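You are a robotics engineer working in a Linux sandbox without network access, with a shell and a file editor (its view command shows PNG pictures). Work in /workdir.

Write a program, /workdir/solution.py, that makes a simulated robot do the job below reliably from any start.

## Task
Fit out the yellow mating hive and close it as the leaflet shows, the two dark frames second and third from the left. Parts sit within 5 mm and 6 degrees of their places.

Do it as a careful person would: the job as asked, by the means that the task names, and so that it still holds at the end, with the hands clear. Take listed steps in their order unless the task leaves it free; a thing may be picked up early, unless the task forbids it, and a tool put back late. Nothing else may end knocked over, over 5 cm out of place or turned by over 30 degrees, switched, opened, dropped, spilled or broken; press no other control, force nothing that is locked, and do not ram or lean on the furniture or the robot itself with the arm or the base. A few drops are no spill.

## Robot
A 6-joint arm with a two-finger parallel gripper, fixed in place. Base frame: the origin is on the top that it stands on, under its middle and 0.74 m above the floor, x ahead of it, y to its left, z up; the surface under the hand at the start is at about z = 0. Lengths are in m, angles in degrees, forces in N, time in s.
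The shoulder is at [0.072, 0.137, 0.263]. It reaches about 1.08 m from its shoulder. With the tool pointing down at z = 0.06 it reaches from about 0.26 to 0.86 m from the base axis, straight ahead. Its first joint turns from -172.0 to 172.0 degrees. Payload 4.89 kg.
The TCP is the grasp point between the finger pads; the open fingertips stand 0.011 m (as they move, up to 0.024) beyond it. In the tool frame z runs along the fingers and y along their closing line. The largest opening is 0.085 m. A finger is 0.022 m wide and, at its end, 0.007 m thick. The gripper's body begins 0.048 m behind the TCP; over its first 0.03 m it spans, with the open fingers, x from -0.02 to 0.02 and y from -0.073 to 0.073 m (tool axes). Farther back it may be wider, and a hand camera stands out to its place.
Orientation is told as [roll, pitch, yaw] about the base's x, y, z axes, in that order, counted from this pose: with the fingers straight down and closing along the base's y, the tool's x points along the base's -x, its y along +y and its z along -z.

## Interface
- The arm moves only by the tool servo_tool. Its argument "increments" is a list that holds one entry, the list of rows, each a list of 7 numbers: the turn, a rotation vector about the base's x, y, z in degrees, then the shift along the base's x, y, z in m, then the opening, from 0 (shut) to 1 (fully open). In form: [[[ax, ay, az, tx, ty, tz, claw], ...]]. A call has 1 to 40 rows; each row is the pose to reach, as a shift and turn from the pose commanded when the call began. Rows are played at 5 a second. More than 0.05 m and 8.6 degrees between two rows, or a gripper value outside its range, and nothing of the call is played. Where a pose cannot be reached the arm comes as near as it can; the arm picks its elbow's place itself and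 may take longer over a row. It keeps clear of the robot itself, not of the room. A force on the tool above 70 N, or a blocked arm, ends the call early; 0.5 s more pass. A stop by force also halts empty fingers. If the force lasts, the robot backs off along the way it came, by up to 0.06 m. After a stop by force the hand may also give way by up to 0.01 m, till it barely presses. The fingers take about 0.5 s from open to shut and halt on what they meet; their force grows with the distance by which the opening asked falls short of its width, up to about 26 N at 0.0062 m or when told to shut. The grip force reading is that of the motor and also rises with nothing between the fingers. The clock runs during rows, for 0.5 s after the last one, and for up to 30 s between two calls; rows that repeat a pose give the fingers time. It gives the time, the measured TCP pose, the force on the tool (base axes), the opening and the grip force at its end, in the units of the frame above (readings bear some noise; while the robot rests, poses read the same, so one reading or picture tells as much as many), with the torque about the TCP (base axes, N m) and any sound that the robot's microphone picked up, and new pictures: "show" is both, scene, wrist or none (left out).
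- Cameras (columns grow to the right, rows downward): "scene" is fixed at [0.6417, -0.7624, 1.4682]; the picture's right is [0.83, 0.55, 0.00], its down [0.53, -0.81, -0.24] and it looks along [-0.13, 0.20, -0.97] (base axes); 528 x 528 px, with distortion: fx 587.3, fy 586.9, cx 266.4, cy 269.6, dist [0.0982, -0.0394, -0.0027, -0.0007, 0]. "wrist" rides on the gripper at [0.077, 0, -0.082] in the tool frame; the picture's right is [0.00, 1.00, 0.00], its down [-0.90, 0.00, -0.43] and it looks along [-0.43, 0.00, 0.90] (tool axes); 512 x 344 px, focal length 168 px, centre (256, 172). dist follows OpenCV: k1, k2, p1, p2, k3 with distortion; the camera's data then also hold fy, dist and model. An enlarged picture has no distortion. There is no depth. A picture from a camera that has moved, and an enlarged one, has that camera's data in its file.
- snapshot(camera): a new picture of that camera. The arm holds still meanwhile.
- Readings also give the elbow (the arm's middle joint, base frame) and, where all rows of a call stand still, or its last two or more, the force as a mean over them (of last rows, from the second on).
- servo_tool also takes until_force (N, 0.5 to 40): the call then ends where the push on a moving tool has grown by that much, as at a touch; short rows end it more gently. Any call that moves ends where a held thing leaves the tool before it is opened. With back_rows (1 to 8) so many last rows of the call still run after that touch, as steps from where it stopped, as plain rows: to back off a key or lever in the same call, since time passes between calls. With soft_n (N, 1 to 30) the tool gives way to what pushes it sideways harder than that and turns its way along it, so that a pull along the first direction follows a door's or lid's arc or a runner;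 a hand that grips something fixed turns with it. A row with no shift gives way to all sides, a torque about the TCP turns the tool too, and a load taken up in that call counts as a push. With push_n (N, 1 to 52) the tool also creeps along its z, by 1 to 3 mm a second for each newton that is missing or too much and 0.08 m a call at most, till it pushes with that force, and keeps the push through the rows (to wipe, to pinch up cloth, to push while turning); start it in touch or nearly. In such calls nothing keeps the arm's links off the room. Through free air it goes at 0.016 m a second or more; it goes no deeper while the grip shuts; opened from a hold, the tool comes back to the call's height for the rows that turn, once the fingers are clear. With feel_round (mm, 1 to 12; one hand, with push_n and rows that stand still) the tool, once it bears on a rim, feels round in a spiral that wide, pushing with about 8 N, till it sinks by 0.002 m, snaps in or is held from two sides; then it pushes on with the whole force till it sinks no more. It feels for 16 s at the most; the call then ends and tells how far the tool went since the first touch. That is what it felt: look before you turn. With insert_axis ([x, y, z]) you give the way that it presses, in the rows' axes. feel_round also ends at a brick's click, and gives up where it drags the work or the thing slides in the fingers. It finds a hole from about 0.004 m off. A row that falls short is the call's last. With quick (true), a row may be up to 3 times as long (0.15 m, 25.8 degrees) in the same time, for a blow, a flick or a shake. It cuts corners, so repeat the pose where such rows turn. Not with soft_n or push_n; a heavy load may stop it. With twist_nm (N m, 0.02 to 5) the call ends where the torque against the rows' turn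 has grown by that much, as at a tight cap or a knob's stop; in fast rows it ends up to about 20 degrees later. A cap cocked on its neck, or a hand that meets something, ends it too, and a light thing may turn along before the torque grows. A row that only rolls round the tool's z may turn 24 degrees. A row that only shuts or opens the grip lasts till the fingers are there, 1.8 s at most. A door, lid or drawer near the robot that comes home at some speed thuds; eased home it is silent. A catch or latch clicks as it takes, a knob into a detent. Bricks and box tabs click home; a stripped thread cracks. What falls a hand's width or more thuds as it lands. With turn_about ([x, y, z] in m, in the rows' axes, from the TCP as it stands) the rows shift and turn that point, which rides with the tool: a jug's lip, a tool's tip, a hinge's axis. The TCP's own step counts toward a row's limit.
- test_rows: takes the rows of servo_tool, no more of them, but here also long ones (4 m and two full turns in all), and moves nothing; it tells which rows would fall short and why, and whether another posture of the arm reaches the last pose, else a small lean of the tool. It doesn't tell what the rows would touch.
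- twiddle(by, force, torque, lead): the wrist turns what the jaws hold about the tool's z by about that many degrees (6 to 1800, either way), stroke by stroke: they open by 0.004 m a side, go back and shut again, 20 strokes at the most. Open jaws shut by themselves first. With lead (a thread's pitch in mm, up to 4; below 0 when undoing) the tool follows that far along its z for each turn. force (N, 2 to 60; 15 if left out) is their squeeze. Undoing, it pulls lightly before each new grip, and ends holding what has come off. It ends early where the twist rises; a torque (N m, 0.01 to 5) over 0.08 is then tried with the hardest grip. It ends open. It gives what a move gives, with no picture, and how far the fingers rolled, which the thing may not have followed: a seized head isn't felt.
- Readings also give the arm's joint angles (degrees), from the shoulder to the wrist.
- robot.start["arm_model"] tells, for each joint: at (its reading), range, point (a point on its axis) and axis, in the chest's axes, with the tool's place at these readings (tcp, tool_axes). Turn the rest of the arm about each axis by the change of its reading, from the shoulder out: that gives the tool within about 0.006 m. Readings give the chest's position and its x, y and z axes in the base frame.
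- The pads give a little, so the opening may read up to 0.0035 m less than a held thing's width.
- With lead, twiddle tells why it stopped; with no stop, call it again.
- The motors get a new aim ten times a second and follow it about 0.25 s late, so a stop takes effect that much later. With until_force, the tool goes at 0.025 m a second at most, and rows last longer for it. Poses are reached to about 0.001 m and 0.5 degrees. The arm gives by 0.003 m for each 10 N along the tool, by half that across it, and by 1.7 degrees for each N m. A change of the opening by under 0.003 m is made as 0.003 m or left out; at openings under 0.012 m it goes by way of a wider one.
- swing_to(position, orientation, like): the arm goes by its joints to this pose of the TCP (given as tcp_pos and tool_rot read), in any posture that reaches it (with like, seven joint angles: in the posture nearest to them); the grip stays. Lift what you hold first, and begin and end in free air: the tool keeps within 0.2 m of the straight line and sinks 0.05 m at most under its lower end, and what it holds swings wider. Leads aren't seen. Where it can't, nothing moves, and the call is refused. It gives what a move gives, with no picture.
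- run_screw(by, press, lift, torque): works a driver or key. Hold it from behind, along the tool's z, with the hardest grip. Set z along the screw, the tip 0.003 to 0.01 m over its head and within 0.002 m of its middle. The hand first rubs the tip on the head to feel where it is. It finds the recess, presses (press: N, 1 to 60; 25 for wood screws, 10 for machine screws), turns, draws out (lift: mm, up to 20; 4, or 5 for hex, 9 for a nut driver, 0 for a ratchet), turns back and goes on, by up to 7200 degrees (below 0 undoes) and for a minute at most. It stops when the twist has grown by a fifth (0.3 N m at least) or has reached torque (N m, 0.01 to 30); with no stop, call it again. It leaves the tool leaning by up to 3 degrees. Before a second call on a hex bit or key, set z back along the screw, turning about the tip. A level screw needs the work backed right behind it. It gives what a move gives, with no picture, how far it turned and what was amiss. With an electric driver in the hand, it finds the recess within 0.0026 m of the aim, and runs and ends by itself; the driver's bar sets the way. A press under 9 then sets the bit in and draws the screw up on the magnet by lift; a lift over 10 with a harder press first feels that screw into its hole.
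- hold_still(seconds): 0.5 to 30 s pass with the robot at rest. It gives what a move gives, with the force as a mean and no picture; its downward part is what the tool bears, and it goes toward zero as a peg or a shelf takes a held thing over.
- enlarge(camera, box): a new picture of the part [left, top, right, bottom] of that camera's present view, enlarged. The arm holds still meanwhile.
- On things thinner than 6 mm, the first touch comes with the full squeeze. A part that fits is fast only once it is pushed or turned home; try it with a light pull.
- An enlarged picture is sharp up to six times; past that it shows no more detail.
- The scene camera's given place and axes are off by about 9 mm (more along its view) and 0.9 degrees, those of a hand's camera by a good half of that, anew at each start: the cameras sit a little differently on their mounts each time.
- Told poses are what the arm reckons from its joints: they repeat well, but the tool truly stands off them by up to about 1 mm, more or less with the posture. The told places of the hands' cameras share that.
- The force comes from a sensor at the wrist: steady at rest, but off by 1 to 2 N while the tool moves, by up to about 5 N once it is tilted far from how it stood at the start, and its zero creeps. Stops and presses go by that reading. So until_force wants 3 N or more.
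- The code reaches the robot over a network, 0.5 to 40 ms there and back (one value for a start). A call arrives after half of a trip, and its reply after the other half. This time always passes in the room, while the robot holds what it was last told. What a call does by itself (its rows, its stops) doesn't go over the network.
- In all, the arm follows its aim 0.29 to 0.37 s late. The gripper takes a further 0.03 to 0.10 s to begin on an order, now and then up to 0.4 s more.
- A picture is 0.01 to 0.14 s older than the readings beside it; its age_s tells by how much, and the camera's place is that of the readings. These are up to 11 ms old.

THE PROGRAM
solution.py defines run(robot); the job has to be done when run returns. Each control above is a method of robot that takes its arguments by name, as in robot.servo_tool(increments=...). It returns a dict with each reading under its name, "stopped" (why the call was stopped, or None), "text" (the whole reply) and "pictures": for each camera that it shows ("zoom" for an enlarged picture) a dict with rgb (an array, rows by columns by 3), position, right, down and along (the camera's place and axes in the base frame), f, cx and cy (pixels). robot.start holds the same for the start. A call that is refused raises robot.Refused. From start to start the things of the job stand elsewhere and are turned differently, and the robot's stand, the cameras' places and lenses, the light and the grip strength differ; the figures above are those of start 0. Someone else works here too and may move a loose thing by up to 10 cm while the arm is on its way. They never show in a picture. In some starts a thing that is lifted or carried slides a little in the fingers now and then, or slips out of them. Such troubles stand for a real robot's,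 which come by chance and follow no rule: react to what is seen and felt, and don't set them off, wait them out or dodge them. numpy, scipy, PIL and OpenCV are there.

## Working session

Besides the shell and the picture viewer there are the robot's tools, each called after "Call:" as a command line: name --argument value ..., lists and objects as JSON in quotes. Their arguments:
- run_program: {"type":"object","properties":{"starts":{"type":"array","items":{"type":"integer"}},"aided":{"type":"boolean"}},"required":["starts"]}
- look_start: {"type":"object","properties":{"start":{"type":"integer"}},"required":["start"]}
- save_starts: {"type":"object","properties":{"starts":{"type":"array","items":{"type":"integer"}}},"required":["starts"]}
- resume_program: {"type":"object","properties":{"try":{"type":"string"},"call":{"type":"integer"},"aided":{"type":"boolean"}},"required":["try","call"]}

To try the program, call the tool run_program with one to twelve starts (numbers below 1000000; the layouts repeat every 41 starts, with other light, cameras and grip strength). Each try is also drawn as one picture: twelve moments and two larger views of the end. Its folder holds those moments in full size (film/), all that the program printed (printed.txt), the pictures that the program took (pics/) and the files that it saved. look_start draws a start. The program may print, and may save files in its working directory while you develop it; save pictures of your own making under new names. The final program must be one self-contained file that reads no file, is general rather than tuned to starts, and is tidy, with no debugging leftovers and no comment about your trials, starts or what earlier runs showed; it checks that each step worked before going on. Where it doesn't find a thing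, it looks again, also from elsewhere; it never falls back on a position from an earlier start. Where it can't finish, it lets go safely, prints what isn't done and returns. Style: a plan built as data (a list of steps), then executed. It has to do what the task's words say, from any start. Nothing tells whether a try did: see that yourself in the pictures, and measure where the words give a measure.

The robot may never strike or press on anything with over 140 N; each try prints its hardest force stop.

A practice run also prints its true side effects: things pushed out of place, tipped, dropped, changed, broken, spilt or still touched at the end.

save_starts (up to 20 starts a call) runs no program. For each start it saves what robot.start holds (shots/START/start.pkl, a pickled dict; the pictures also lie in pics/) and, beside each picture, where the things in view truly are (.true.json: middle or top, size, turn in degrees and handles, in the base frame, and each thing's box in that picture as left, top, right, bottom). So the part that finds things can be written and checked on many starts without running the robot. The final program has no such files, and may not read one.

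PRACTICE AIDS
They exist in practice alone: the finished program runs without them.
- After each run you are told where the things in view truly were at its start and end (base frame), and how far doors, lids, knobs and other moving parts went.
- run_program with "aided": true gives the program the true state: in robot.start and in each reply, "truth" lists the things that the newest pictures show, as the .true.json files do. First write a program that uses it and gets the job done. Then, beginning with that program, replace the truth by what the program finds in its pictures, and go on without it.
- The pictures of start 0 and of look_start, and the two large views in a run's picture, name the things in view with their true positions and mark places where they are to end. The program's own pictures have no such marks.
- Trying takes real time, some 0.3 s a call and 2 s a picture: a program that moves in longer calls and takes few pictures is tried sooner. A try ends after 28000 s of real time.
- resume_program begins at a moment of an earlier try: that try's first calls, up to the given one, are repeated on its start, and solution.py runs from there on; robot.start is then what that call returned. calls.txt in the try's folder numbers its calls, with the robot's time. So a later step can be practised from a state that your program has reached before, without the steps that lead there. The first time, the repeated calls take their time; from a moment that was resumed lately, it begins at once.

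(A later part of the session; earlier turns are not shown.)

View /workdir/tmp/a3.png

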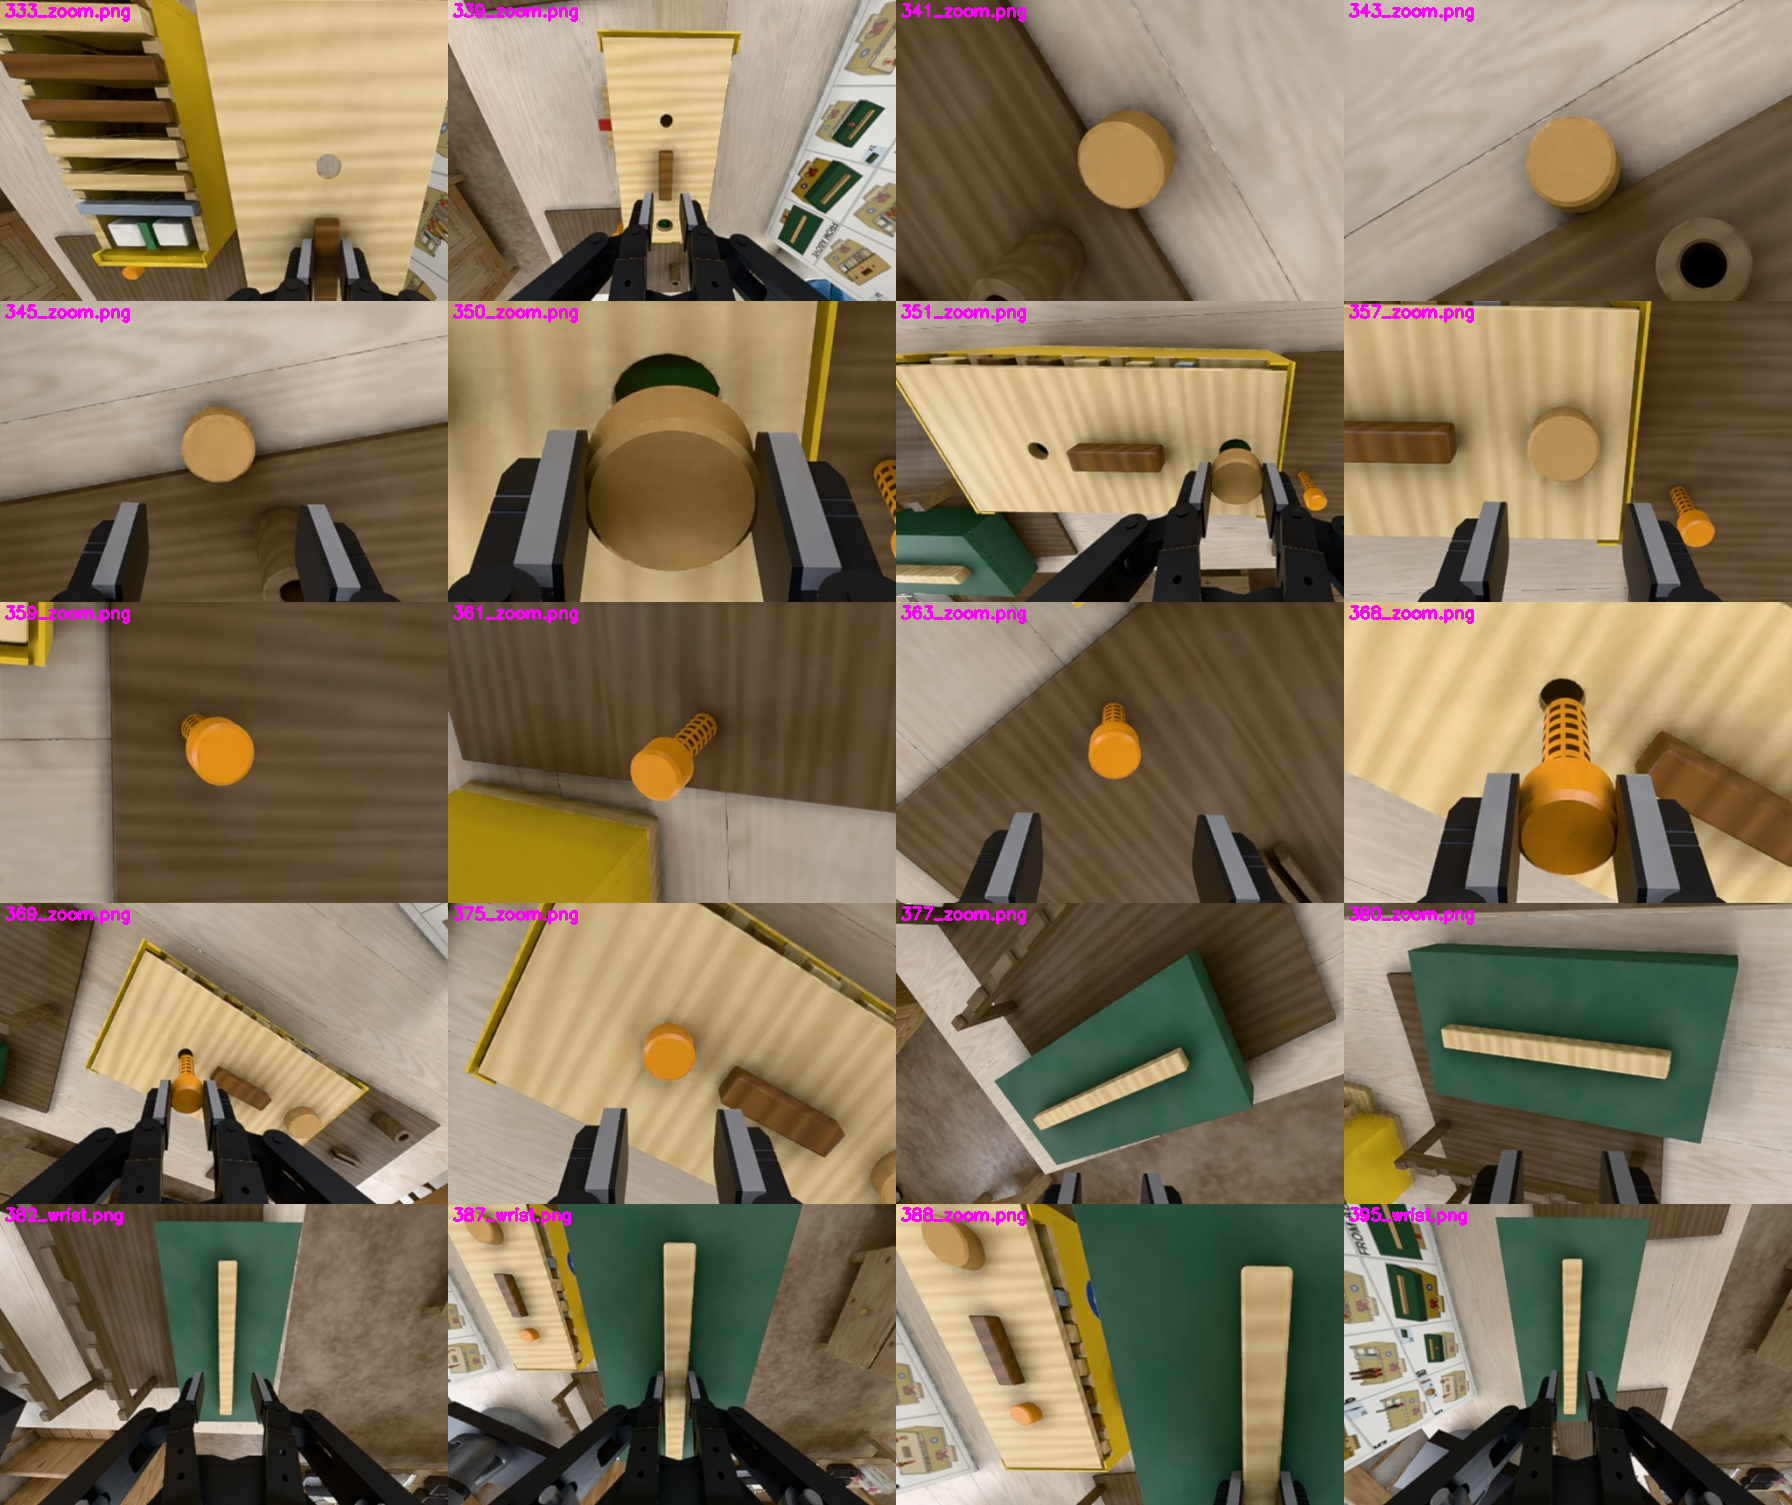

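```bash
cd /workdir && cat runs/056_start9641/printed.txt; sed -n '295,360p' runs/056_start9641/calls.txt; ls runs/056_start9641 runs/056_start9641/film; cat src/l_hands.py
```

```text
Trying again: the pale frame did not come up.
The hive is fitted out and closed.
295 773.5 s servo_tool
296 775.1 s servo_tool
297 778.6 s servo_tool
298 778.6 s enlarge
299 782.3 s servo_tool
300 782.4 s enlarge
301 786.4 s servo_tool
302 786.4 s enlarge
303 791.5 s servo_tool
304 791.5 s enlarge
305 795.7 s servo_tool
306 797.3 s servo_tool
307 799.6 s servo_tool
308 803.6 s servo_tool
309 803.6 s enlarge
310 803.6 s enlarge
311 807.8 s servo_tool
312 810.1 s servo_tool
313 811.6 s servo_tool
314 815.1 s servo_tool
315 815.2 s enlarge
316 817.6 s servo_tool
317 817.6 s enlarge
318 821.6 s servo_tool
319 821.6 s enlarge
320 829.4 s servo_tool
321 829.4 s enlarge
322 833.6 s servo_tool
323 835.1 s servo_tool
324 837.4 s servo_tool
325 841.9 s servo_tool
326 841.9 s enlarge
327 841.9 s enlarge
328 849.0 s servo_tool
329 851.2 s servo_tool
330 852.7 s servo_tool
331 856.2 s servo_tool
332 856.2 s enlarge
333 859.7 s servo_tool
334 859.7 s enlarge
335 864.8 s servo_tool
336 865.7 s servo_tool
337 865.7 s enlarge
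338 869.8 s servo_tool
339 869.9 s snapshot
340 874.1 s servo_tool
341 875.8 s servo_tool
342 878.1 s servo_tool
343 883.2 s servo_tool
344 883.2 s snapshot
345 883.2 s enlarge
346 888.1 s servo_tool
347 892.8 s servo_tool
348 895.7 s servo_tool
349 897.1 s servo_tool
350 900.6 s servo_tool
351 900.6 s snapshot
352 903.7 s servo_tool
runs/056_start9641:
calls.txt
film
film.png
pics
printed.txt
solution.py

runs/056_start9641/film:
00_0s.png
01_27s.png
02_93s.png
03_138s.png
04_182s.png
05_236s.png
06_314s.png
07_399s.png
08_496s.png
09_619s.png
10_764s.png
11_904s.png


# ---------------------------------------------------------------- taking and setting down

TOUCH = 4.0
# Where a part catches: shifts in mm, across and along the closing line, and a swing about it.
NUDGES = [(0, 0, 0), (0, 0, 0), (2.5, 0, 0), (-2.5, 0, 0), (0, 0, 4), (0, 0, -4), (0, 2, 0), (0, -2, 0)]


def go_to(bench, tool):
    joints = joints_for(tool)
    if joints is None or not bench.travel(joints):
        raise Trouble("no free way was found for the arm")


def holds(bench, width):
    return max(width - 0.005, 0.001) < bench.arm.width < width + 0.003


def confirm(bench, thing):
    """See that a part is still in its place. One picture does not outweigh two close looks that agree."""
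    planned, seen_twice = thing.pose, thing.doubted is not None and thing.is_at(thing.doubted, 4)
    thing.doubted = None
    if not (recognise(bench, thing, [bench.picture(thing.corners(0.03))]) and thing.is_at(planned, 6)):
        if not seen_twice:
            thing.doubted = planned
            raise Trouble(f"the {thing.name} is not where it was")
        thing.pose = planned


def take(bench, thing, transfer):
    """Look once more from just above, reach in by feel, shut the fingers and lift."""
    arm, grip, planned = bench.arm, transfer.grip, thing.pose
    arm.opening = transfer.opening
    thing.tried_grips.append((planned @ grip.pose)[:3, 2])
    go_to(bench, backed_off(planned @ grip.pose)[-1])
    confirm(bench, thing)
    tool = nearest_twin(thing, thing.pose, planned) @ grip.pose
    stopped = arm.follow(backed_off(tool)[::-4], 0.022, until_force=TOUCH)
    if stopped and np.linalg.norm((arm.pose - tool)[:3, 3]) > 0.003:
        raise Trouble(f"the hand met something on its way to the {thing.name}")
    arm.set_fingers(0)
    if not holds(bench, grip.width):
        raise Trouble(f"the fingers missed the {thing.name}")
    bench.load, bench.load_pose, bench.load_width = thing, inverse(grip.pose), grip.width
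    if arm.move(shift(z=transfer.rise) @ arm.pose, 0.022, until_force=12) or not holds(bench, grip.width):
        raise Trouble(f"the {thing.name} did not come up")


def nearest_twin(thing, pose, like):
    """The pose, turned as near to `like` as the thing's symmetry allows."""
    if thing.kind.turns > 2:
        return pose @ turn("z", heading((inverse(pose) @ like)[:3, 0]))
    return min(thing.twins(pose), key=lambda twin: np.linalg.norm(rotation_between(twin, like)))


def study_load(bench, views):
    """See how the part sits between the fingers. It may have slid down, and the lopsided slide may have swung."""
    tool, load = bench.arm.pose, bench.load
    leeway = (0.3, 0.3, 0.6, 0.1, 1.0 if load.shape is SLIDE else 0.1, 0.1)
    best, *slid = [fit(load.shape, shift(z=-sag) @ tool @ bench.load_pose, views, leeway, 0.002, bench.bodies(), tool)
                   for sag in (0, 0.004, 0.008)]
    best = preferred(best, best_of(slid), 1.1)
    if best.quality > 0.3 * load.kind.plain:
        bench.load_pose = inverse(tool) @ best.pose


def line_up(bench, spot):
    """Hold the load over the spot, and see both in the same pictures."""
    arm, load = bench.arm, bench.load
    for _ in range(4):
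        hover = spot.poses()[0] @ inverse(bench.load_pose)
        go_to(bench, vantage(bench, hover, spot.base))
        here = apply(arm.pose @ bench.load_pose, load.shape.corners)
        views = [bench.picture(np.vstack([here, apply(spot.goal, load.shape.corners)]))]
        if spot.base is not None:
            views.append(bench.picture(bench.hive.corners(0.01)))
        study_load(bench, views)
        if spot.base is not None:
            if not recognise(bench, bench.hive, views):
                raise Trouble("the hive is not where it was")
            if spot.base is not bench.hive:
                spot.base.pose = judge(bench, spot.base, spot.base.pose, views, 0.002).pose
        better = spot.poses()[0] @ inverse(bench.load_pose)
        if np.linalg.norm((better - hover)[:3, 3]) < 0.006 and np.linalg.norm(rotation_between(better, hover)) < 4:
            return
    raise Trouble(f"the {load.name} could not be lined up")


def vantage(bench, hover, base):
    """The hover pose, or one beside it if the load would hide the hive."""
    if base is None or bench.load.shape.radius < 0.1 or joints_for(hover) is None:
        return hover
    room, rim = Room(bench.bodies()), apply(bench.hive.pose, HIVE.wire[HIVE.wire[:, 2] > 0.09][::5])
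    options = [shift(*apply(turn("z", azimuth), (aside, 0, 0.05))) @ hover
               for aside in (0.12, 0.16, 0.2, 0.25) for azimuth in range(0, 360, 30)]
    options.sort(key=lambda tool: np.linalg.norm((tool - hover)[:3, 3]) - min(bench.sight_of(rim, tool), 0.7) / 2)
    return next((tool for tool in options if joints_for(tool) is not None
                 and np.abs(joints_for(tool) - joints_for(hover)).max() < 60
                 and room.lets_turn(bench.arm.joints[0], joints_for(tool)[0])
                 and room.clearance(joints_for(tool), bench.carried()) > 0.02), hover)


def set_down(bench, transfer, nudges=NUDGES):
    """Lower the load by feel till it sits on its spot; where it catches, lift it and line it up anew."""
    arm, thing, spot = bench.arm, bench.load, transfer.spot
    for across, along, swing in nudges:
        line_up(bench, spot)
        grip = Grip(inverse(bench.load_pose), bench.load_width, 0)
        cost, drop = place_cost(bench, Room(bench.bodies()), grip, spot)
        if cost == np.inf and np.linalg.norm((grip.pose - transfer.grip.pose)[:3, 3]) > 0.003:
            raise Trouble(f"the {thing.name} has shifted too far in the hand")
        drop = drop if cost < np.inf else transfer.drop
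        tools = [pose @ grip.pose @ turn("y", swing) for pose in spot.poses(drop)]
        aside = apply(turn("z", heading(tools[-1][:3, 1]) - 90), (across, along, 0)) * MM
        tools = [shift(*aside) @ tool for tool in tools[:-1]] + [shift(*aside / 2) @ tools[-1]]
        if np.linalg.norm((arm.pose - tools[0])[:3, 3]) > 0.012:
            go_to(bench, tools[0])
        stopped = (arm.follow([*tools[:-1], shift(z=0.006) @ tools[-1]], 0.012, until_force=TOUCH)
                   or arm.move(shift(z=0 if drop else -0.003) @ tools[-1], 0.006, until_force=TOUCH))
        if not holds(bench, bench.load_width):
            raise Trouble(f"the {thing.name} slipped out")
        leeway = 0.003 + (spot.fall * MM - drop if spot.base is None else 0)
        if not stopped or arm.pose[2, 3] - tools[-1][2, 3] < leeway:
            let_go(bench)
            thing.pose = spot.goal
            return
        arm.follow([tool for tool in tools[::-1] if tool[2, 3] > arm.pose[2, 3]] or tools[:1], 0.03)
    raise Trouble(f"the {thing.name} would not go into its place")


def let_go(bench):
    """Open the fingers and draw back. A finger under a frame's lug first slides off its end, so as not to drag it."""
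    arm, thing, tool = bench.arm, bench.load, inverse(bench.load_pose)
    thing.pose, bench.load = arm.pose @ bench.load_pose, None
    arm.set_fingers(bench.load_width + LET_GO)
    if thing.name in HANGING and abs(tool[2, 1]) > 0.9 and thing.pose[2, 2] > 0.5:
        arm.move(shift(*np.copysign(0.018, tool[1, 3]) * thing.pose[:3, 1]) @ arm.pose, 0.015, until_force=TOUCH)
    back_away(bench)


def back_away(bench):
    """Draw the hand back along its fingers, or upward where that is out of reach."""
    arm = bench.arm
    ways = [backed_off(arm.pose)[-1], shift(z=STAND_OFF) @ arm.pose, shift(z=STAND_OFF / 2) @ arm.pose]
    arm.move(next((tool for tool in ways if joints_for(tool) is not None), arm.pose), 0.025, until_force=8)


def put_aside(bench):
    """Set the load down where it came from or at another safe place; failing that, lower it by feel where it is."""
    arm, thing = bench.arm, bench.load
    room, grip = Room(bench.bodies()), Grip(inverse(bench.load_pose), bench.load_width, 0)
    spots = rests(bench, thing) + free_spots(bench, thing, thing.kind.lying, 2)
    if lowest(thing.shape, thing.pose) < thing.kind.floor + 0.015:
        spots.insert(0, Spot(None, thing.pose, [(0, 0, 100)]))
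    rated = ((spot, *place_cost(bench, room, grip, spot)) for spot in spots)
    for spot, cost, drop in itertools.islice((option for option in rated if option[1] < 6), 3):
        with contextlib.suppress(Trouble):
            return set_down(bench, Transfer(cost, grip, None, None, spot, drop), NUDGES[:2])
        if not holds(bench, bench.load_width):
            return None
    arm.move(shift(z=-lowest(thing.shape, arm.pose @ bench.load_pose)) @ arm.pose, 0.015, until_force=TOUCH)
    return let_go(bench)


def recover(bench):
    """After trouble: put down what is still held, note where it fell if it is not, and get the hand clear."""
    arm = bench.arm
    if bench.load is not None and holds(bench, bench.load_width):
        put_aside(bench)
    if bench.load is not None:
        thing, pose = bench.load, arm.pose @ bench.load_pose
        thing.pose, bench.load = shift(z=thing.kind.floor - lowest(thing.shape, pose)) @ pose, None
    elif arm.opening < arm.width:
        arm.set_fingers(arm.width + LET_GO)
    if Room(bench.bodies()).clearance(arm.joints, bench.carried()) < 0.02:
        back_away(bench)


def sits_well(bench, thing, tolerance):
    """Check in the pictures that a part that was let go is on its spot, within so many mm and degrees."""
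    spot, views = thing.spot, [bench.picture(thing.corners(0.03))]
    for last in (False, True):
        match = right_way_round(bench, thing, judge(bench, thing, spot.goal, views, 0.004, level=True), views)
        thing.pose = match.pose
        distance, angle = thing.error(spot.goal)
        if match.quality > (0.4 if last else 0.65) and distance < tolerance * MM and angle < tolerance + 1:
            return True
        if not last:
            views += bench.look_at(np.vstack([thing.corners(), bench.hive.corners()]), 2, bench.things, views)
            recognise(bench, bench.hive, views[1:])
    return False


def look_hive_over(bench):
    """A feeder or crown board that has been knocked out of its place counts as loose again, with what it holds."""
    views = locate(bench, bench.hive, 3)
    for taker in [thing for thing in bench.riders(bench.hive) if thing.name in TAKERS][:1]:
        if recognise(bench, taker, views, span=0.04):
            if taker.is_at(taker.spot.goal, 5):
                bench.seat(taker)
            else:
                print(f"The {taker.name} has been knocked out of its place.")
                bench.unseat([thing for thing in bench.called if taker in (thing, thing.spot.base)])


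def advance(bench, thing, tolerance):
    """Make one move that brings a part nearer to its spot, and seat it once it is there."""
    if thing.error(thing.spot.goal)[0] < 0.006 and sits_well(bench, thing, tolerance):
        bench.seat(thing)
        return
    carried, transfer = next_transfer(bench, thing, thing.spot)
    if carried is not thing:
        locate(bench, carried)
    take(bench, carried, transfer)
    set_down(bench, transfer)
    if carried is thing and transfer.spot.way is thing.spot.way and sits_well(bench, thing, 4):
        bench.seat(thing)


def fit_in(bench):
    """Bring the parts that are due to their spots, trying again after trouble."""
    troubles, tries = [], itertools.count()
    while bench.due():
        if next(tries) == 12:
            raise Trouble(f"the {bench.due()[0].name} does not stay in its place")
        try:
            if troubles:
                look_hive_over(bench)
                look_round(bench, bench.due()[-1])
            for thing in bench.due()[::-1]:
                locate(bench, thing, 2 + (thing.shape is SLIDE))
            advance(bench, bench.due()[0], min(6, 4 + len(troubles)))
        except Trouble as trouble:
            recover(bench)
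            troubles.append(str(trouble))
            if troubles.count(str(trouble)) == 4:
                raise
            print(f"Trying again: {trouble}.")


def install(bench, name, base, *place):
    """Bring the handiest part of that name to its place."""
    spot = Spot(bench.first(base), *place)
    loose = [thing for thing in bench.loose() if thing.name == name]
    costs = [getattr(len(loose) > 1 and best_transfer(bench, one, one.pose, [spot]), "cost", np.inf) for one in loose]
    bench.called.append(loose[np.argmin(costs)])
    bench.called[-1].spot = spot
    fit_in(bench)


def inspect(bench):
    look_hive_over(bench)
    fit_in(bench)
```

View /workdir/runs/056_start9641/pics/388_zoom.png

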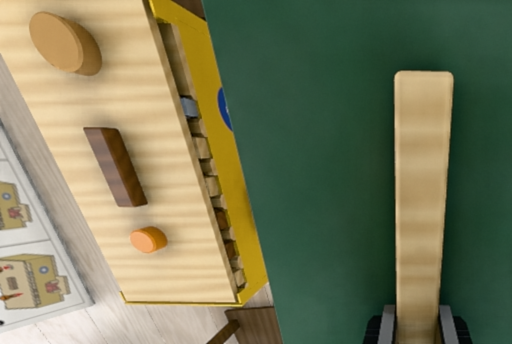

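```bash
cd /workdir && cat src/z_main.py src/d_shapes.py src/i_things.py; cat dv.py
```

```text
# ---------------------------------------------------------------- the plan

def hang(name, notch):
    return install, name, "hive", at(notch, 0, RIM_Z - KINDS[name].shape.solids[0][:, 2].min() / MM), [(0, 0, 100)], 4


# Each step: what it does, the function, and its arguments. A part's place is given as the thing that
# takes it, the pose in that thing's frame and the way there; see Spot.
PLAN = [
    ("bring the arm to its working posture", get_ready),
    ("find the hive and its parts", survey),
    ("make room for the arm", make_room),
    ("take stock", take_stock),
    ("put the entrance slide in its guides", install, "entrance slide",
     "hive", at(ENTRANCE_X, -63.6, FLOOR_Z), [(0, -12, 100), (0, -10, 48), (0, -0.4, 42)], 14),
    ("stand the feeder at the right end", install, "feeder",
     "hive", at(FEEDER_X, 0, FLOOR_Z), [(0, 0, 118)]),
    ("put a candy block in the feeder's front half", install, "candy block",
     "feeder", at(0.5, -26, 4), [(0, 0, 115)], 6, -3.3),
    ("put a candy block in the feeder's back half", install, "candy block",
     "feeder", at(0.5, 26, 4), [(0, 0, 115)], 6, -3.3),
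    ("see that the feeder has kept its place", inspect),
    ("hang the excluder beside the feeder", *hang("excluder", EXCLUDER_NOTCH)),
    ("hang a dark frame second from the left", *hang("dark frame", NOTCHES[1])),
    ("hang a dark frame third from the left", *hang("dark frame", NOTCHES[2])),
    ("hang a pale frame first from the left", *hang("pale frame", NOTCHES[0])),
    ("hang a pale frame fourth from the left", *hang("pale frame", NOTCHES[3])),
    ("hang a pale frame fifth from the left", *hang("pale frame", NOTCHES[4])),
    ("lay the crown board on, its big hole over the feeder", install, "crown board",
     "hive", at(0, 0, LEDGE_Z + 0.7), [(0, 0, 25)]),
    ("put the cork in the big hole", install, "cork",
     "crown board", at(BIG_HOLE_X, 0, 2), [(0, 0, 18)]),
    ("hang the queen cage in the small hole", install, "queen cage",
     "crown board", at(SMALL_HOLE_X, 0, -36), [(0, 0, 54)]),
    ("put the roof on", install, "roof",
     "hive", at(0, 0, 98.5), [(0, 0, 50)]),
]
TIDY_UP = [
    ("put down what is still held", recover),
    ("put the leaflet back", restore_leaflet),
    ("take the hand clear", stand_clear),
]


def execute(bench, steps):
    """Take the steps in their order, up to one that fails."""
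    for number, (_, action, *arguments) in enumerate(steps):
        try:
            action(bench, *arguments)
        except Exception as trouble:
            print(f"Stopped: {trouble}. Not done: {'; '.join(step[0] for step in steps[number:])}.")
            return False
    return True


def run(robot):
    bench = Bench(robot)
    if all([execute(bench, PLAN)] + [execute(bench, [step]) for step in TIDY_UP]):
        print("The hive is fitted out and closed.")


# ---------------------------------------------------------------- what the things look like

NOTCHES = [-97.1 + 31.06 * i for i in range(5)]
EXCLUDER_NOTCH, FEEDER_X, ENTRANCE_X = 56.1, 90.0, -35.0
FLOOR_Z, RIM_Z, SPACER_Z, LEDGE_Z = 12.0, 98.0, 104.3, 110.6
BIG_HOLE_X, SMALL_HOLE_X = 90.0, -50.6


def hive_solids():
    """The hive body: x runs to the right for someone who faces the entrance, y away from them."""
    solids = [box("pale", (-125, 125), (-62.4, 62.4), (0, FLOOR_Z)),
              box("pale", (ENTRANCE_X - 50, ENTRANCE_X + 50), (-100, -62.4), (0, FLOOR_Z))]
    stops = [-113] + [x + side for x in NOTCHES for side in (-8.8, 8.8)]
    stops += [EXCLUDER_NOTCH - 6.8, EXCLUDER_NOTCH + 6.8, 113]
    for sign in (-1, 1):
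        wall = sign * 52.1, sign * 62.4
        solids.append(box("yellow", (-115, 115), wall, (FLOOR_Z, RIM_Z)))
        solids.append(box("yellow", (sign * 115, sign * 125), (-62.4, 62.4), (FLOOR_Z, LEDGE_Z)))
        lip = [(121.1, LEDGE_Z), (125, LEDGE_Z), (125, 117.8), (123.9, 117.8), (121.1, 114)]
        solids.append(prism("yellow", "y", (-62.4, 62.4), [(sign * x, z) for x, z in lip]))
        post = [(58.5, RIM_Z), (62.4, RIM_Z), (62.4, 117.8), (61.5, 117.8), (58.5, 114)]
        solids += [prism("yellow", "x", xs, [(sign * y, z) for y, z in post]) for xs in both(110, 121.1)]
        for a, b in zip(stops[::2], stops[1::2]):
            solids.append(prism("pale", "y", wall, [(a, RIM_Z), (b, RIM_Z), (b, 101), (b - 3, SPACER_Z),
                                                    (a + 3, SPACER_Z), (a, 101)]))
        guide = [(25.8, FLOOR_Z), (32.1, FLOOR_Z), (32.1, 48.3), (28.3, 48.3), (25.8, 45.5)]
        solids.append(prism("pale", "y", (-73.5, -62.4), [(ENTRANCE_X + sign * x, z) for x, z in guide]))
        solids.append(prism("pale", "x", (ENTRANCE_X + sign * 19, ENTRANCE_X + sign * 25.8),
                            [(-73.5, FLOOR_Z), (-69.4, FLOOR_Z), (-69.4, 45.5), (-72, 48.3), (-73.5, 48.3)]))
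    colour, disc = drum("cloth", [(40, -62.9), (40, -62.4)], 60.2, 53, sides=16)
    return solids + [(colour, disc[:, [0, 2, 1]])]


def sheet_solids():
    """The leaflet's sheet, in strips; it leans back by 30 degrees."""
    face = np.linspace((-96.8, 2.8), (53.3, 265.4), 4)
    return [prism("white", "x", (-210, 210), [a, b, b + (2.9, -1.6), a + (2.9, -1.6)]) for a, b in zip(face, face[1:])]


RACK_NOTCHES, RAIL_Z = [-112.5 + 45 * i for i in range(6)], 92


def rack_solids():
    solids = [box("dark", (-149, 149), (-249, 71), (0, 8))]
    for ys in both(51.5, 62):
        solids.append(box("dark", (-134, 134), ys, (79, RAIL_Z)))
        solids += [box("dark", (x - 13.5, x + 13.5), ys, (RAIL_Z, 99)) for x in range(-90, 91, 45)]
        solids += [box("dark", xs, ys, (8, 99)) for xs in both(120, 134)]
    return solids


HIVE = Shape(hive_solids())
SHEET = Shape(sheet_solids())
LEAFLET = Shape(sheet_solids() + [box("white", (-210, 210), (-95, 96), (0, 4))]
                + [prism("white", "x", xs, [(-93, 4), (96, 4), (26, 213)]) for xs in both(124, 127)])
RACK = Shape(rack_solids())
TRAY = Shape([box("dark", (-149, 149), (-159.6, 159.6), (0, 8)), drum("dark", [(26, 8), (26, 53.5)], 35.5, 119, 16),
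              drum("black", [(13, 53.5), (13, 53.6)], 35.5, 119, 16)]
             + [box("dark", (16, 75), (25 + a, 25 + b), (8, 25)) for a, b in both(3, 8.8)])
BASIN = Shape([box("white", (-140, 140), (-105, 105), (0, 5)), drum("cloth", [(150, 5), (130, 50)], sides=8)]
              + [box("white", (-145, 145), ys, (5, 98)) for ys in both(105, 111)]
              + [box("white", xs, (-105, 105), (5, 98)) for xs in both(140, 146)])
STAND = Shape([box("black", (-140, 153), (-217, 137), (65, 100)), drum("black", [(260, 0), (260, 70)], sides=12),
               drum("black", [(180, 100), (150, 330)], 60, 0, 12)])
POST = Shape([drum("black", [(52, 100), (52, 1100)], -88, -170, 12)])
FIXTURES = [(POST, np.eye(4)), (STAND, np.eye(4))]
UPPER_LIMB = Shape([drum("white", [(120, -490), (120, 65)], 0, 138, 8),
                    box("black", (-60, 60), (0, 205), (-485, -365))])
SLIDE = Shape([box("red", (-25, 25), (-4.8, 0), (9.4, 50)), box("red", (-7.5, 7.5), (-27.7, -4.8), (34.3, 50))]
              + [prism("red", "y", (-4.8, 0), [(k * 6, 9.4), (k * 25, 9.4), (k * 25, 1.5), (k * 23.5, 0), (k * 6, 0)])
                 for k in (-1, 1)])
FEEDER = Shape([box("green", (-20.5, 20.5), (-50, 50), (0, 3)), box("green", (-17.5, 17.5), (-5, 5), (3, 96))]
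               + [box("green", xs, (-50, 50), (3, 60)) for xs in both(17.5, 20.5)]
               + [box("green", (-17.5, 17.5), ys, (3, 60)) for ys in both(47, 50)])
CANDY = Shape([box("white", (-14.2, 14.2), (-16.7, 16.7), (0, 89.7))])
EXCLUDER = Shape([box("blue", (-6, 6), (-60, 60), (82, 94)), box("blue", (-1.5, 1.5), (-50, 50), (0, 82))])
PALE_FRAME = Shape([box("pale", (-8, 8), (-60, 60), (76, 88)), box("pale", (-6, 6), (-49, 49), (0, 6)),
                    box("wax", (-3, 3), (-43, 43), (6, 76))]
                   + [box("pale", (-6, 6), ys, (6, 76)) for ys in both(43, 49)])
DARK_FRAME = Shape([box("brown", (-8, 8), (-60, 60), (76, 88)), box("comb", (-6, 6), (-49, 49), (0, 76))])
CROWN = Shape([box("pale", (-120, 120), (-57.5, 57.5), (0, 8)), box("brown", (-20, 40), (-8, 8), (8, 22)),
               drum("dark", [(24, -0.05), (24, 8.05)], BIG_HOLE_X, sides=16),
               drum("dark", [(14, -0.05), (14, 8.05)], SMALL_HOLE_X, sides=16)])
CORK = Shape([drum("cork", [(32, 6), (32, 19.5), (29.5, 21)]), drum("cork", [(21, 0), (22, 6)])])
CAGE = Shape([drum("orange", [(22, 44), (22, 56.5), (19, 58)]), drum("orange", [(12, 0), (12, 44)], sides=16)])
ROOF = Shape([box("pine", (-134, 134), (-71.5, 71.5), (42, 47)), box("pale", (-93, 93), (-9, 9), (47, 62))]
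             + [box("pine", xs, (-71.5, 71.5), (0, 42)) for xs in both(129, 134)]
             + [box("pine", (-129, 129), ys, (0, 42)) for ys in both(66.5, 71.5)])

FULL_OPENING = 0.085


def fingertip(opening):
    """How far the fingertips stand beyond the TCP: they swing forward as they shut."""
    return np.sqrt(0.0571 ** 2 - (opening / 2 - 0.005) ** 2) - 0.0323


@lru_cache(maxsize=None)
def hand_shape(opening_mm):
    half, tip = opening_mm / 2, fingertip(opening_mm * MM) / MM
    solids = [box("black", (-30, 30), (-38, 38), (-100, -64)), drum("black", [(80, -150), (80, -100)], sides=12),
              box("black", (40, 100), (-45, 45), (-120, -80))]
    for sign in (-1, 1):
        for width, outline in (
                (11, [(half, tip), (half + 7, tip), (half + 8, tip - 37.5), (half, tip - 37.5)]),
                (11, [(half + 7, tip - 6), (half + 12.8, tip - 6), (half + 12.8, tip - 22), (half + 7, tip - 22)]),
                (11, [(half + 7, tip - 22), (half + 12.8, tip - 22), (half + 30, tip - 48), (half + 1, tip - 50)]),
                (19.5, [(half + 2, tip - 41), (half + 14, tip - 41), (20, -82), (6, -76)]),
                (14, [(half + 29, tip - 48), (half + 16, tip - 52), (30, -92),
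                      (66 + half / 6, -92), (66 + half / 6, -70)])):
            solids.append(prism("black", "x", (-width, width), [(sign * y, z) for y, z in outline]))
    return Shape(solids)


def hand(opening):
    return hand_shape(round(opening / MM))


PAD_FACE = [(-11, -26.9), (11, -26.9), (11, 8.6), (9, 10.6), (-9, 10.6), (-11, 8.6)]
OPEN_PADS = Shape([prism("black", "y", ys, PAD_FACE) for ys in both(42.65, 43.9)]
                  + [prism("blue", "y", ys, PAD_FACE) for ys in both(43.9, 50.1)])


# ---------------------------------------------------------------- the things, and where to hold them

Grip = namedtuple("Grip", "pose width cost")
LEANS = (0, -12, 12, -22, 22, -32, 32)
ALL_ROUND = tuple(range(-180, 180, 15))


def grips(point, across, width, depths, leans=LEANS, cost=0.0, slant=0):
    """Grips that close along the heading `across`, with the fingertips `depths` past the point (mm).

    The tool leans about its closing line; the first of the depths costs least.
    """
    frame = shift(*np.multiply(point, MM)) @ turn("z", across - 90) @ turn("x", slant) @ DOWN
    return [Grip(frame @ turn("y", lean) @ shift(z=depth * MM - fingertip(width * MM)) @ turn("z", side), width * MM,
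                 cost + 0.6 * rank)
            for (rank, depth), lean, side in itertools.product(enumerate(depths), leans, (0, 180))]


def rescue_grips(points, axis, width, depths):
    """Grips from all round that close along an axis, for a part that has fallen over."""
    return [grip for point in points
            for grip in grips(point, 90 * (axis != "x"), width, depths, ALL_ROUND, 1.5, 90 * (axis == "z"))]


def round_grips(top, width, depths):
    return ([grip for across in range(0, 180, 15) for grip in grips((0, 0, top), across, width, depths)]
            + rescue_grips([(0, 0, top - 7), (0, 0, top - 12)], "x", width, (6, 1)))


def frame_grips(top, bar, body):
    """Grips on the top bar, best where the camera sees the frame's foot; if it lies flat, on the rim or a lug."""
    on_bar = [grip._replace(cost=grip.cost + (grip.pose[2, 0] > -0.15)) for y in (0, -25, 25)
              for grip in grips((0, y, top), 0, bar, (11, 8, 6), cost=abs(y) / 20)]
    on_rim = (rescue_grips([(0, y, top - 6) for y in (-50, 0, 50)], "x", bar, (6,))
              + rescue_grips([(0, -44, 40), (0, 44, 40), (0, -44, 4), (0, 0, 4), (0, 44, 4)], "x", body, (6,)))
    on_lug = [grip._replace(pose=shift(z=(top - 6) * MM) @ turn("y", side) @ grip.pose)
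              for side in (-90, 90) for y in (-63, 63)
              for grip in grips((0, y, bar / 2), 0, 12, (bar - 3, bar - 6), (0, -15, 15, -30, 30), cost=1.0)]
    return on_bar + on_rim + on_lug


def turns_about(point, *turns):
    centre = shift(*np.multiply(point, MM))
    return tuple(centre @ one @ inverse(centre) for one in turns)


CROWN_GRIPS = (grips((2, 0, 22), 90, 16, (12, 10, 8), LEANS + (-42, 42))
               + grips((10, 0, 22), 0, 60, (12, 10, 8), LEANS + (-42, 42), cost=1.0))
SLIDE_GRIPS = (grips((0, -18, 43), 0, 15, (6, 3), range(-100, 101, 10))
               + [grip for z in (40, 47, 28) for grip in grips((0, -2.4, z), 0, 50, (7, 4), ALL_ROUND, cost=0.5)]
               + rescue_grips([(x, -2.4, z) for x in (-20, 20) for z in (8, 44)], "y", 4.8, (5,))
               + rescue_grips([(x, -2.4, 25) for x in (-17, 17)], "z", 50, (5,)))
FEEDER_GRIPS = (grips((0, 0, 96), 90, 10, (22, 14)) + rescue_grips([(0, 0, 82)], "y", 10, (10, 4))
                + rescue_grips([(0, y, 45) for y in (-35, 0, 35)], "x", 41, (10,)))
CANDY_GRIPS = grips((0, 0, 89.7), 0, 28.4, (9, 7)) + [
    grip for axis, width in (("x", 28.4), ("y", 33.4))
    for grip in rescue_grips([(0, 0, z) for z in (80, 68, 45, 22, 10)], axis, width, (5, 0))]
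CAGE_GRIPS = round_grips(58, 22, (11, 9)) + rescue_grips([(0, 0, 10), (0, 0, 26)], "x", 12, (4,))
UPRIGHT, ON_SIDE, ON_FACE = (np.eye(4),), (turn("y", 90),), (turn("x", 90),)
BACK_TO_FRONT = (turn("z", 180),)
FRAME_MIRRORS, EXCLUDER_MIRRORS = (turns_about((0, 0, z), *(turn("x", 90 * k) for k in (1, 2, 3))) for z in (44, 47))
SLIDE_MIRRORS = turns_about((0, -2.4, 25), *(turn("y", 90 * k) @ turn("z", 180 * (k // 4)) for k in range(1, 8)))
CANDY_FLIP, = turns_about((0, 0, 44.85), turn("x", 180))
HIVE_LIFT = 0.001
FURNISHINGS = ("hive", "basin", "leaflet", "parts board", "frame rack")
TAKERS = ("feeder", "crown board")
HANGING = ("excluder", "pale frame", "dark frame")

# turns: in how many positions about its upright axis it is alike; plain: the quality of a good match;
# near: the thing it is first looked for by; floor: the height it is likely to rest at;
# mirrors: turns that it looks much the same after; lying: how it can be laid down; attitudes: how it may be found.
Kind = namedtuple("Kind", "shape count turns plain near floor grips mirrors lying attitudes",
                  defaults=((), (), UPRIGHT, UPRIGHT))
KINDS = {
    "hive": Kind(HIVE, 1, 1, 0.36, None, HIVE_LIFT, (), BACK_TO_FRONT),
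    "leaflet": Kind(LEAFLET, 1, 1, 0.48, None, 0.0, grips((0, 54.7, 264.6), 90, 3.3, (30,), (0, -20, 20), slant=-30),
                    BACK_TO_FRONT),
    "basin": Kind(BASIN, 1, 2, 0.35, None, 0.0),
    "roof": Kind(ROOF, 1, 2, 0.6, None, 0.008, grips((0, 0, 62), 90, 18, (13, 11, 9))),
    "crown board": Kind(CROWN, 1, 1, 0.55, None, 0.008, CROWN_GRIPS, BACK_TO_FRONT),
    "parts board": Kind(TRAY, 1, 1, 0.45, "crown board", 0.0, (), BACK_TO_FRONT),
    "feeder": Kind(FEEDER, 1, 2, 0.58, "parts board", 0.008, FEEDER_GRIPS, (), ON_SIDE),
    "candy block": Kind(CANDY, 2, 2, 0.62, "parts board", 0.006, CANDY_GRIPS, (turn("z", 90),), ON_SIDE + ON_FACE),
    "queen cage": Kind(CAGE, 1, 12, 0.54, "parts board", 0.006, CAGE_GRIPS,
                       turns_about((0, 0, 29), turn("x", 180)), ON_FACE),
    "entrance slide": Kind(SLIDE, 1, 1, 0.6, "parts board", 0.006, SLIDE_GRIPS, SLIDE_MIRRORS,
                           (turn("x", 56), turn("x", -90)), tuple(turn("x", tilt) for tilt in (0, 30, 55, -90, 180))),
    "cork": Kind(CORK, 1, 12, 0.6, "parts board", 0.006, round_grips(21, 32, (12, 10, 7)),
                 turns_about((0, 0, 13.5), turn("x", 180)), ON_FACE),
    "excluder": Kind(EXCLUDER, 1, 2, 0.52, "roof", 0.010, frame_grips(94, 12, 3), EXCLUDER_MIRRORS, ON_SIDE),
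    "frame rack": Kind(RACK, 1, 1, 0.35, "excluder", 0.0),
    "pale frame": Kind(PALE_FRAME, 3, 2, 0.44, "frame rack", 0.016, frame_grips(88, 16, 12), FRAME_MIRRORS, ON_SIDE),
    "dark frame": Kind(DARK_FRAME, 2, 2, 0.32, "frame rack", 0.016, frame_grips(88, 16, 12), FRAME_MIRRORS, ON_SIDE),
}


class Thing:
    """One thing on the table. Its pose is None while it is not found; once seated it rides with the hive."""

    def __init__(self, name):
        self.name, self.kind, self.shape = name, KINDS[name], KINDS[name].shape
        self.looks, self.tried_grips = self.shape, []
        self.pose = self.home = self.seat = self.spot = self.doubted = None

    @property
    def middle(self):
        return apply(self.pose, self.shape.middle)

    def corners(self, margin=0.0):
        """The corners of a box round the thing."""
        return apply(self.pose, list(itertools.product(*zip(self.shape.low - margin, self.shape.high + margin))))

    def levelled(self, pose):
        """The pose set upright, about the top bar if it hangs by one."""
        hinge = self.shape.cores[0] if self.name in HANGING else self.shape.middle
        return shift(*apply(pose, hinge)) @ turn("z", heading(pose[:3, 0])) @ shift(*-hinge)

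    def twins(self, pose):
        return [pose @ turn("z", 360 * k / self.kind.turns) for k in range(self.kind.turns)]

    def error(self, pose):
        """How far it is from a pose: a distance and an angle."""
        turned = min(np.linalg.norm(rotation_between(self.pose, twin)) for twin in self.twins(pose))
        angle = angle_between(self.pose[:3, 2], pose[:3, 2]) if self.kind.turns > 2 else turned
        return np.linalg.norm(self.middle - apply(pose, self.shape.middle)), angle

    def is_at(self, pose, tolerance):
        """Whether it is within so many mm and degrees of a pose."""
        distance, angle = self.error(pose)
        return distance < tolerance * MM and angle < tolerance
# dev helpers on top of src
import lib,pickle,glob,json,time,sys; lib.load(globals())
from mont import mont
np.set_printoptions(precision=3,suppress=True,linewidth=160)
NAMES={'mating hive body':HIVE,'pale wax frame':PALE_FRAME,'dark comb frame':DARK_FRAME,'bee candy block':CANDY,'entrance slide':SLIDE,'hive feeder':FEEDER,'queen excluder':EXCLUDER,'crown board':CROWN,'queen cage':CAGE,'feed hole cork':CORK,'hive roof':ROOF,'mating hive leaflet':LEAFLET}
def tpose(t):
    sh=NAMES[t['name']]
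    return shift(*t['centre'])@turn('z',t['yaw'])@turn('x',t['tilt'] if 'slide' in t['name'] else 0)@shift(*-sh.middle)
def tool(l):
    T=shift(*l['tcp']); T[:3,:3]=Rotation.from_euler('xyz',l['rot'],degrees=True).as_matrix()@np.diag([-1.,1,-1]); return T
def getviews(s,cam):
    L=pickle.load(open(f'runs/007_start{s}/log.pkl','rb'))
    V=[]
    for l in L[2:]:
        v=View(l['pic'],cam,[(hand(l['width']),tool(l))]); v.tag=l['tag']; v.truth=l['truth']; V.append(v)
    cam.balance(V[:3])
    tr=[t for t in L[0]['truth'] if t['name'] in NAMES]
    for l in L[1:]:
        for n in NAMES:
            a=[t for t in l['truth'] if t['name']==n]
            if len(a)>sum(t['name']==n for t in tr): tr=[t for t in tr if t['name']!=n]+a
    return V,tr
def overlay(v,bodies,k=2,crop=None):
    im=cv2.resize(v.rgb,None,fx=k,fy=k,interpolation=cv2.INTER_CUBIC)
    for i,(sh,T) in enumerate(bodies):
        P=visible_edges(v,sh,T,[b for j,b in enumerate(bodies) if j!=i])[0]
        for q in v.project(apply(T,P)): cv2.circle(im,tuple(np.round(((q+0.5)*k-0.5)*8).astype(int)),7,(0,255,255),-1,cv2.LINE_AA,3)
    return im
def labels(v,bodies,st=2):
    U,W=np.meshgrid(np.arange(0,v.size[0],st),np.arange(0,v.size[1],st)); px=np.column_stack([U.ravel(),W.ravel()])
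    rays=unit(np.column_stack([(px-v.centre)/v.focal,np.ones(len(px))]))@v.pose[:3,:3].T; o=v.pose[:3,3]
    best=np.full(len(px),np.inf); lab=np.full(len(px),-1); who=np.full(len(px),-1); up=np.zeros(len(px))
    for i,(sh,T) in enumerate(list(bodies)+v.foreground):
        near=np.where(np.linalg.norm(np.cross(rays,apply(T,sh.middle)-o),axis=1)<sh.radius)[0]
        for a in range(0,len(near),5000):
            n=near[a:a+5000]; r,f=sh.cast(apply(inverse(T),o),rays[n]@T[:3,:3]); ok=r<best[n]
            best[n[ok]]=r[ok]; lab[n[ok]]=sh.colours[f[ok]]; who[n[ok]]=i; up[n[ok]]=sh.planes[f[ok],:3]@T[2,:3]
    G=o+rays*(-o[2]/np.minimum(rays[:,2],-1e-6))[:,None]
    return lab.reshape(U.shape),who.reshape(U.shape),up.reshape(U.shape),G.reshape(*U.shape,3),v.rgb[::st,::st]
import re
def survey(s,run='011'):
    L,tr=pickle.load(open(f'runs/{run}_start{s}/log.pkl','rb')); cam=Camera(L[0]["pic"])
    V=[View(l['pic'],cam,[(hand(0.085),l['tool']),(STAND,np.eye(4)),(UPPER_LIMB,arm_frames(l['q'])[1])]) for l in L]; cam.balance(V)
    return V,[t for t in tr if t['name'] in NAMES],L
KN={'mating hive body':'hive','pale wax frame':'pale frame','dark comb frame':'dark frame','bee candy block':'candy block','entrance slide':'entrance slide','hive feeder':'feeder','queen excluder':'excluder','crown board':'crown board','queen cage':'queen cage','feed hole cork':'cork','hive roof':'roof','mating hive leaflet':'leaflet'}
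def truth_bench(s):
    st=pickle.load(open(f'shots/{s}/start.pkl','rb'))
    class Rb: start=st
    b=Bench(Rb()); T=json.load(open(glob.glob(f'shots/{s}/pics/*scene.true.json')[0])); T=T if isinstance(T,list) else T['things']
    for t in T:
        if t['name'] in KN:
            th=[x for x in b.things if x.name==KN[t['name']] and x.pose is None][0]; th.pose=tpose(t)
    ex=b.first('excluder').pose; b.first('frame rack').pose=shift(*ex[:2,3])@turn('z',heading(ex[:3,0]))@shift(0.0225)
    # board: guess from the parts that stand on it
    on=[x.middle[:2] for x in b.things if x.name in('feeder','candy block','queen cage','crown board')]
    a=45 if s not in(0,8) else 0
    b.first('parts board').pose=shift(*(np.mean(on,0)+[0.02,0]))@turn('z',a); b.first('parts board').shape=Shape([box("dark", (-149, 149), (-159.6, 159.6), (0, 8))])
    return b
_runs={}; __all__=None; del __all__
def runlog(run):
    if run not in _runs: _runs[run]=pickle.load(open(f'runs/{run}/log.pkl','rb'))
    return _runs[run]
def bench_of(S):
    class Rb: start=dict(pictures=dict(wrist=dict(rgb=np.zeros((344,512,3)),f=S['focal'])),grip_width=S['width'],tcp_pos=[0,0,0],tool_rot=[0,0,0],**{'joint angles':np.insert(S['joints'],2,0)})
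    b=Bench(Rb()); b.arm.pose=S['tool']; b.arm.opening=S['opening']
    for n,p,s in S['things']:
        t=[t for t in b.things if t.name==n and not hasattr(t,'_set')][0]; t._set=1; t.pose,t.seat=p,s
    b.hive.looks=joined([(HIVE,np.eye(4))]+[(t.shape,t.seat) for t in b.things if t.seat is not None])
    b.camera.correction=S['corr'].copy()
    for t,h in zip(b.things,S.get('homes',[])): t.home=h
    for i,st in zip(S.get('called',[]),[s for s in PLAN if s[1].__name__=='install']): b.things[i].spot=Spot(b.first(st[3]),*st[4:]); b.called.append(b.things[i])
    if S['gains'] is not None: b.camera.palette=make_palette(S['gains'])
    b.load=None if S['load'] is None else b.things[S['load']]; b.load_pose,b.load_width=S['load_pose'],S['load_width']; b.leaflet_home=S['home']
    return b
def replay(run,ids):
    """bench at the last of these pictures, and the views"""
    L=runlog(run)[0]; b=bench_of(L[ids[-1]]['state']); V=[]
    for i in ids:
        l=L[i]; S=l['state']; fg=[(hand(S['opening'] if S['load'] is None else max(S['width'],0)),S['tool'])]
        if S['load'] is not None: fg.append((KINDS[S['things'][S['load']][0]].shape,S['tool']@S['load_pose']))
        m=l['mount']; v=View(dict(rgb=cv2.imdecode(l['png'],1),f=l['f'],cx=l['centre'][0]+.5,cy=l['centre'][1]+.5,position=m[:3,3],right=m[:3,0],down=m[:3,1],along=m[:3,2]),b.camera,fg+[(STAND,np.eye(4)),(UPPER_LIMB,arm_frames(S['joints'])[1])])
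        v.truth=l['truth']; v.id=i; V.append(v)
    return b,V
def sheet(ims,cols=3,out='tmp/a.png'):
    ims=list(ims); ims+=[np.zeros_like(ims[0])]*(-len(ims)%cols)
    cv2.imwrite(out,np.vstack([np.hstack(ims[i:i+cols]) for i in range(0,len(ims),cols)])[:,:,::-1])
```

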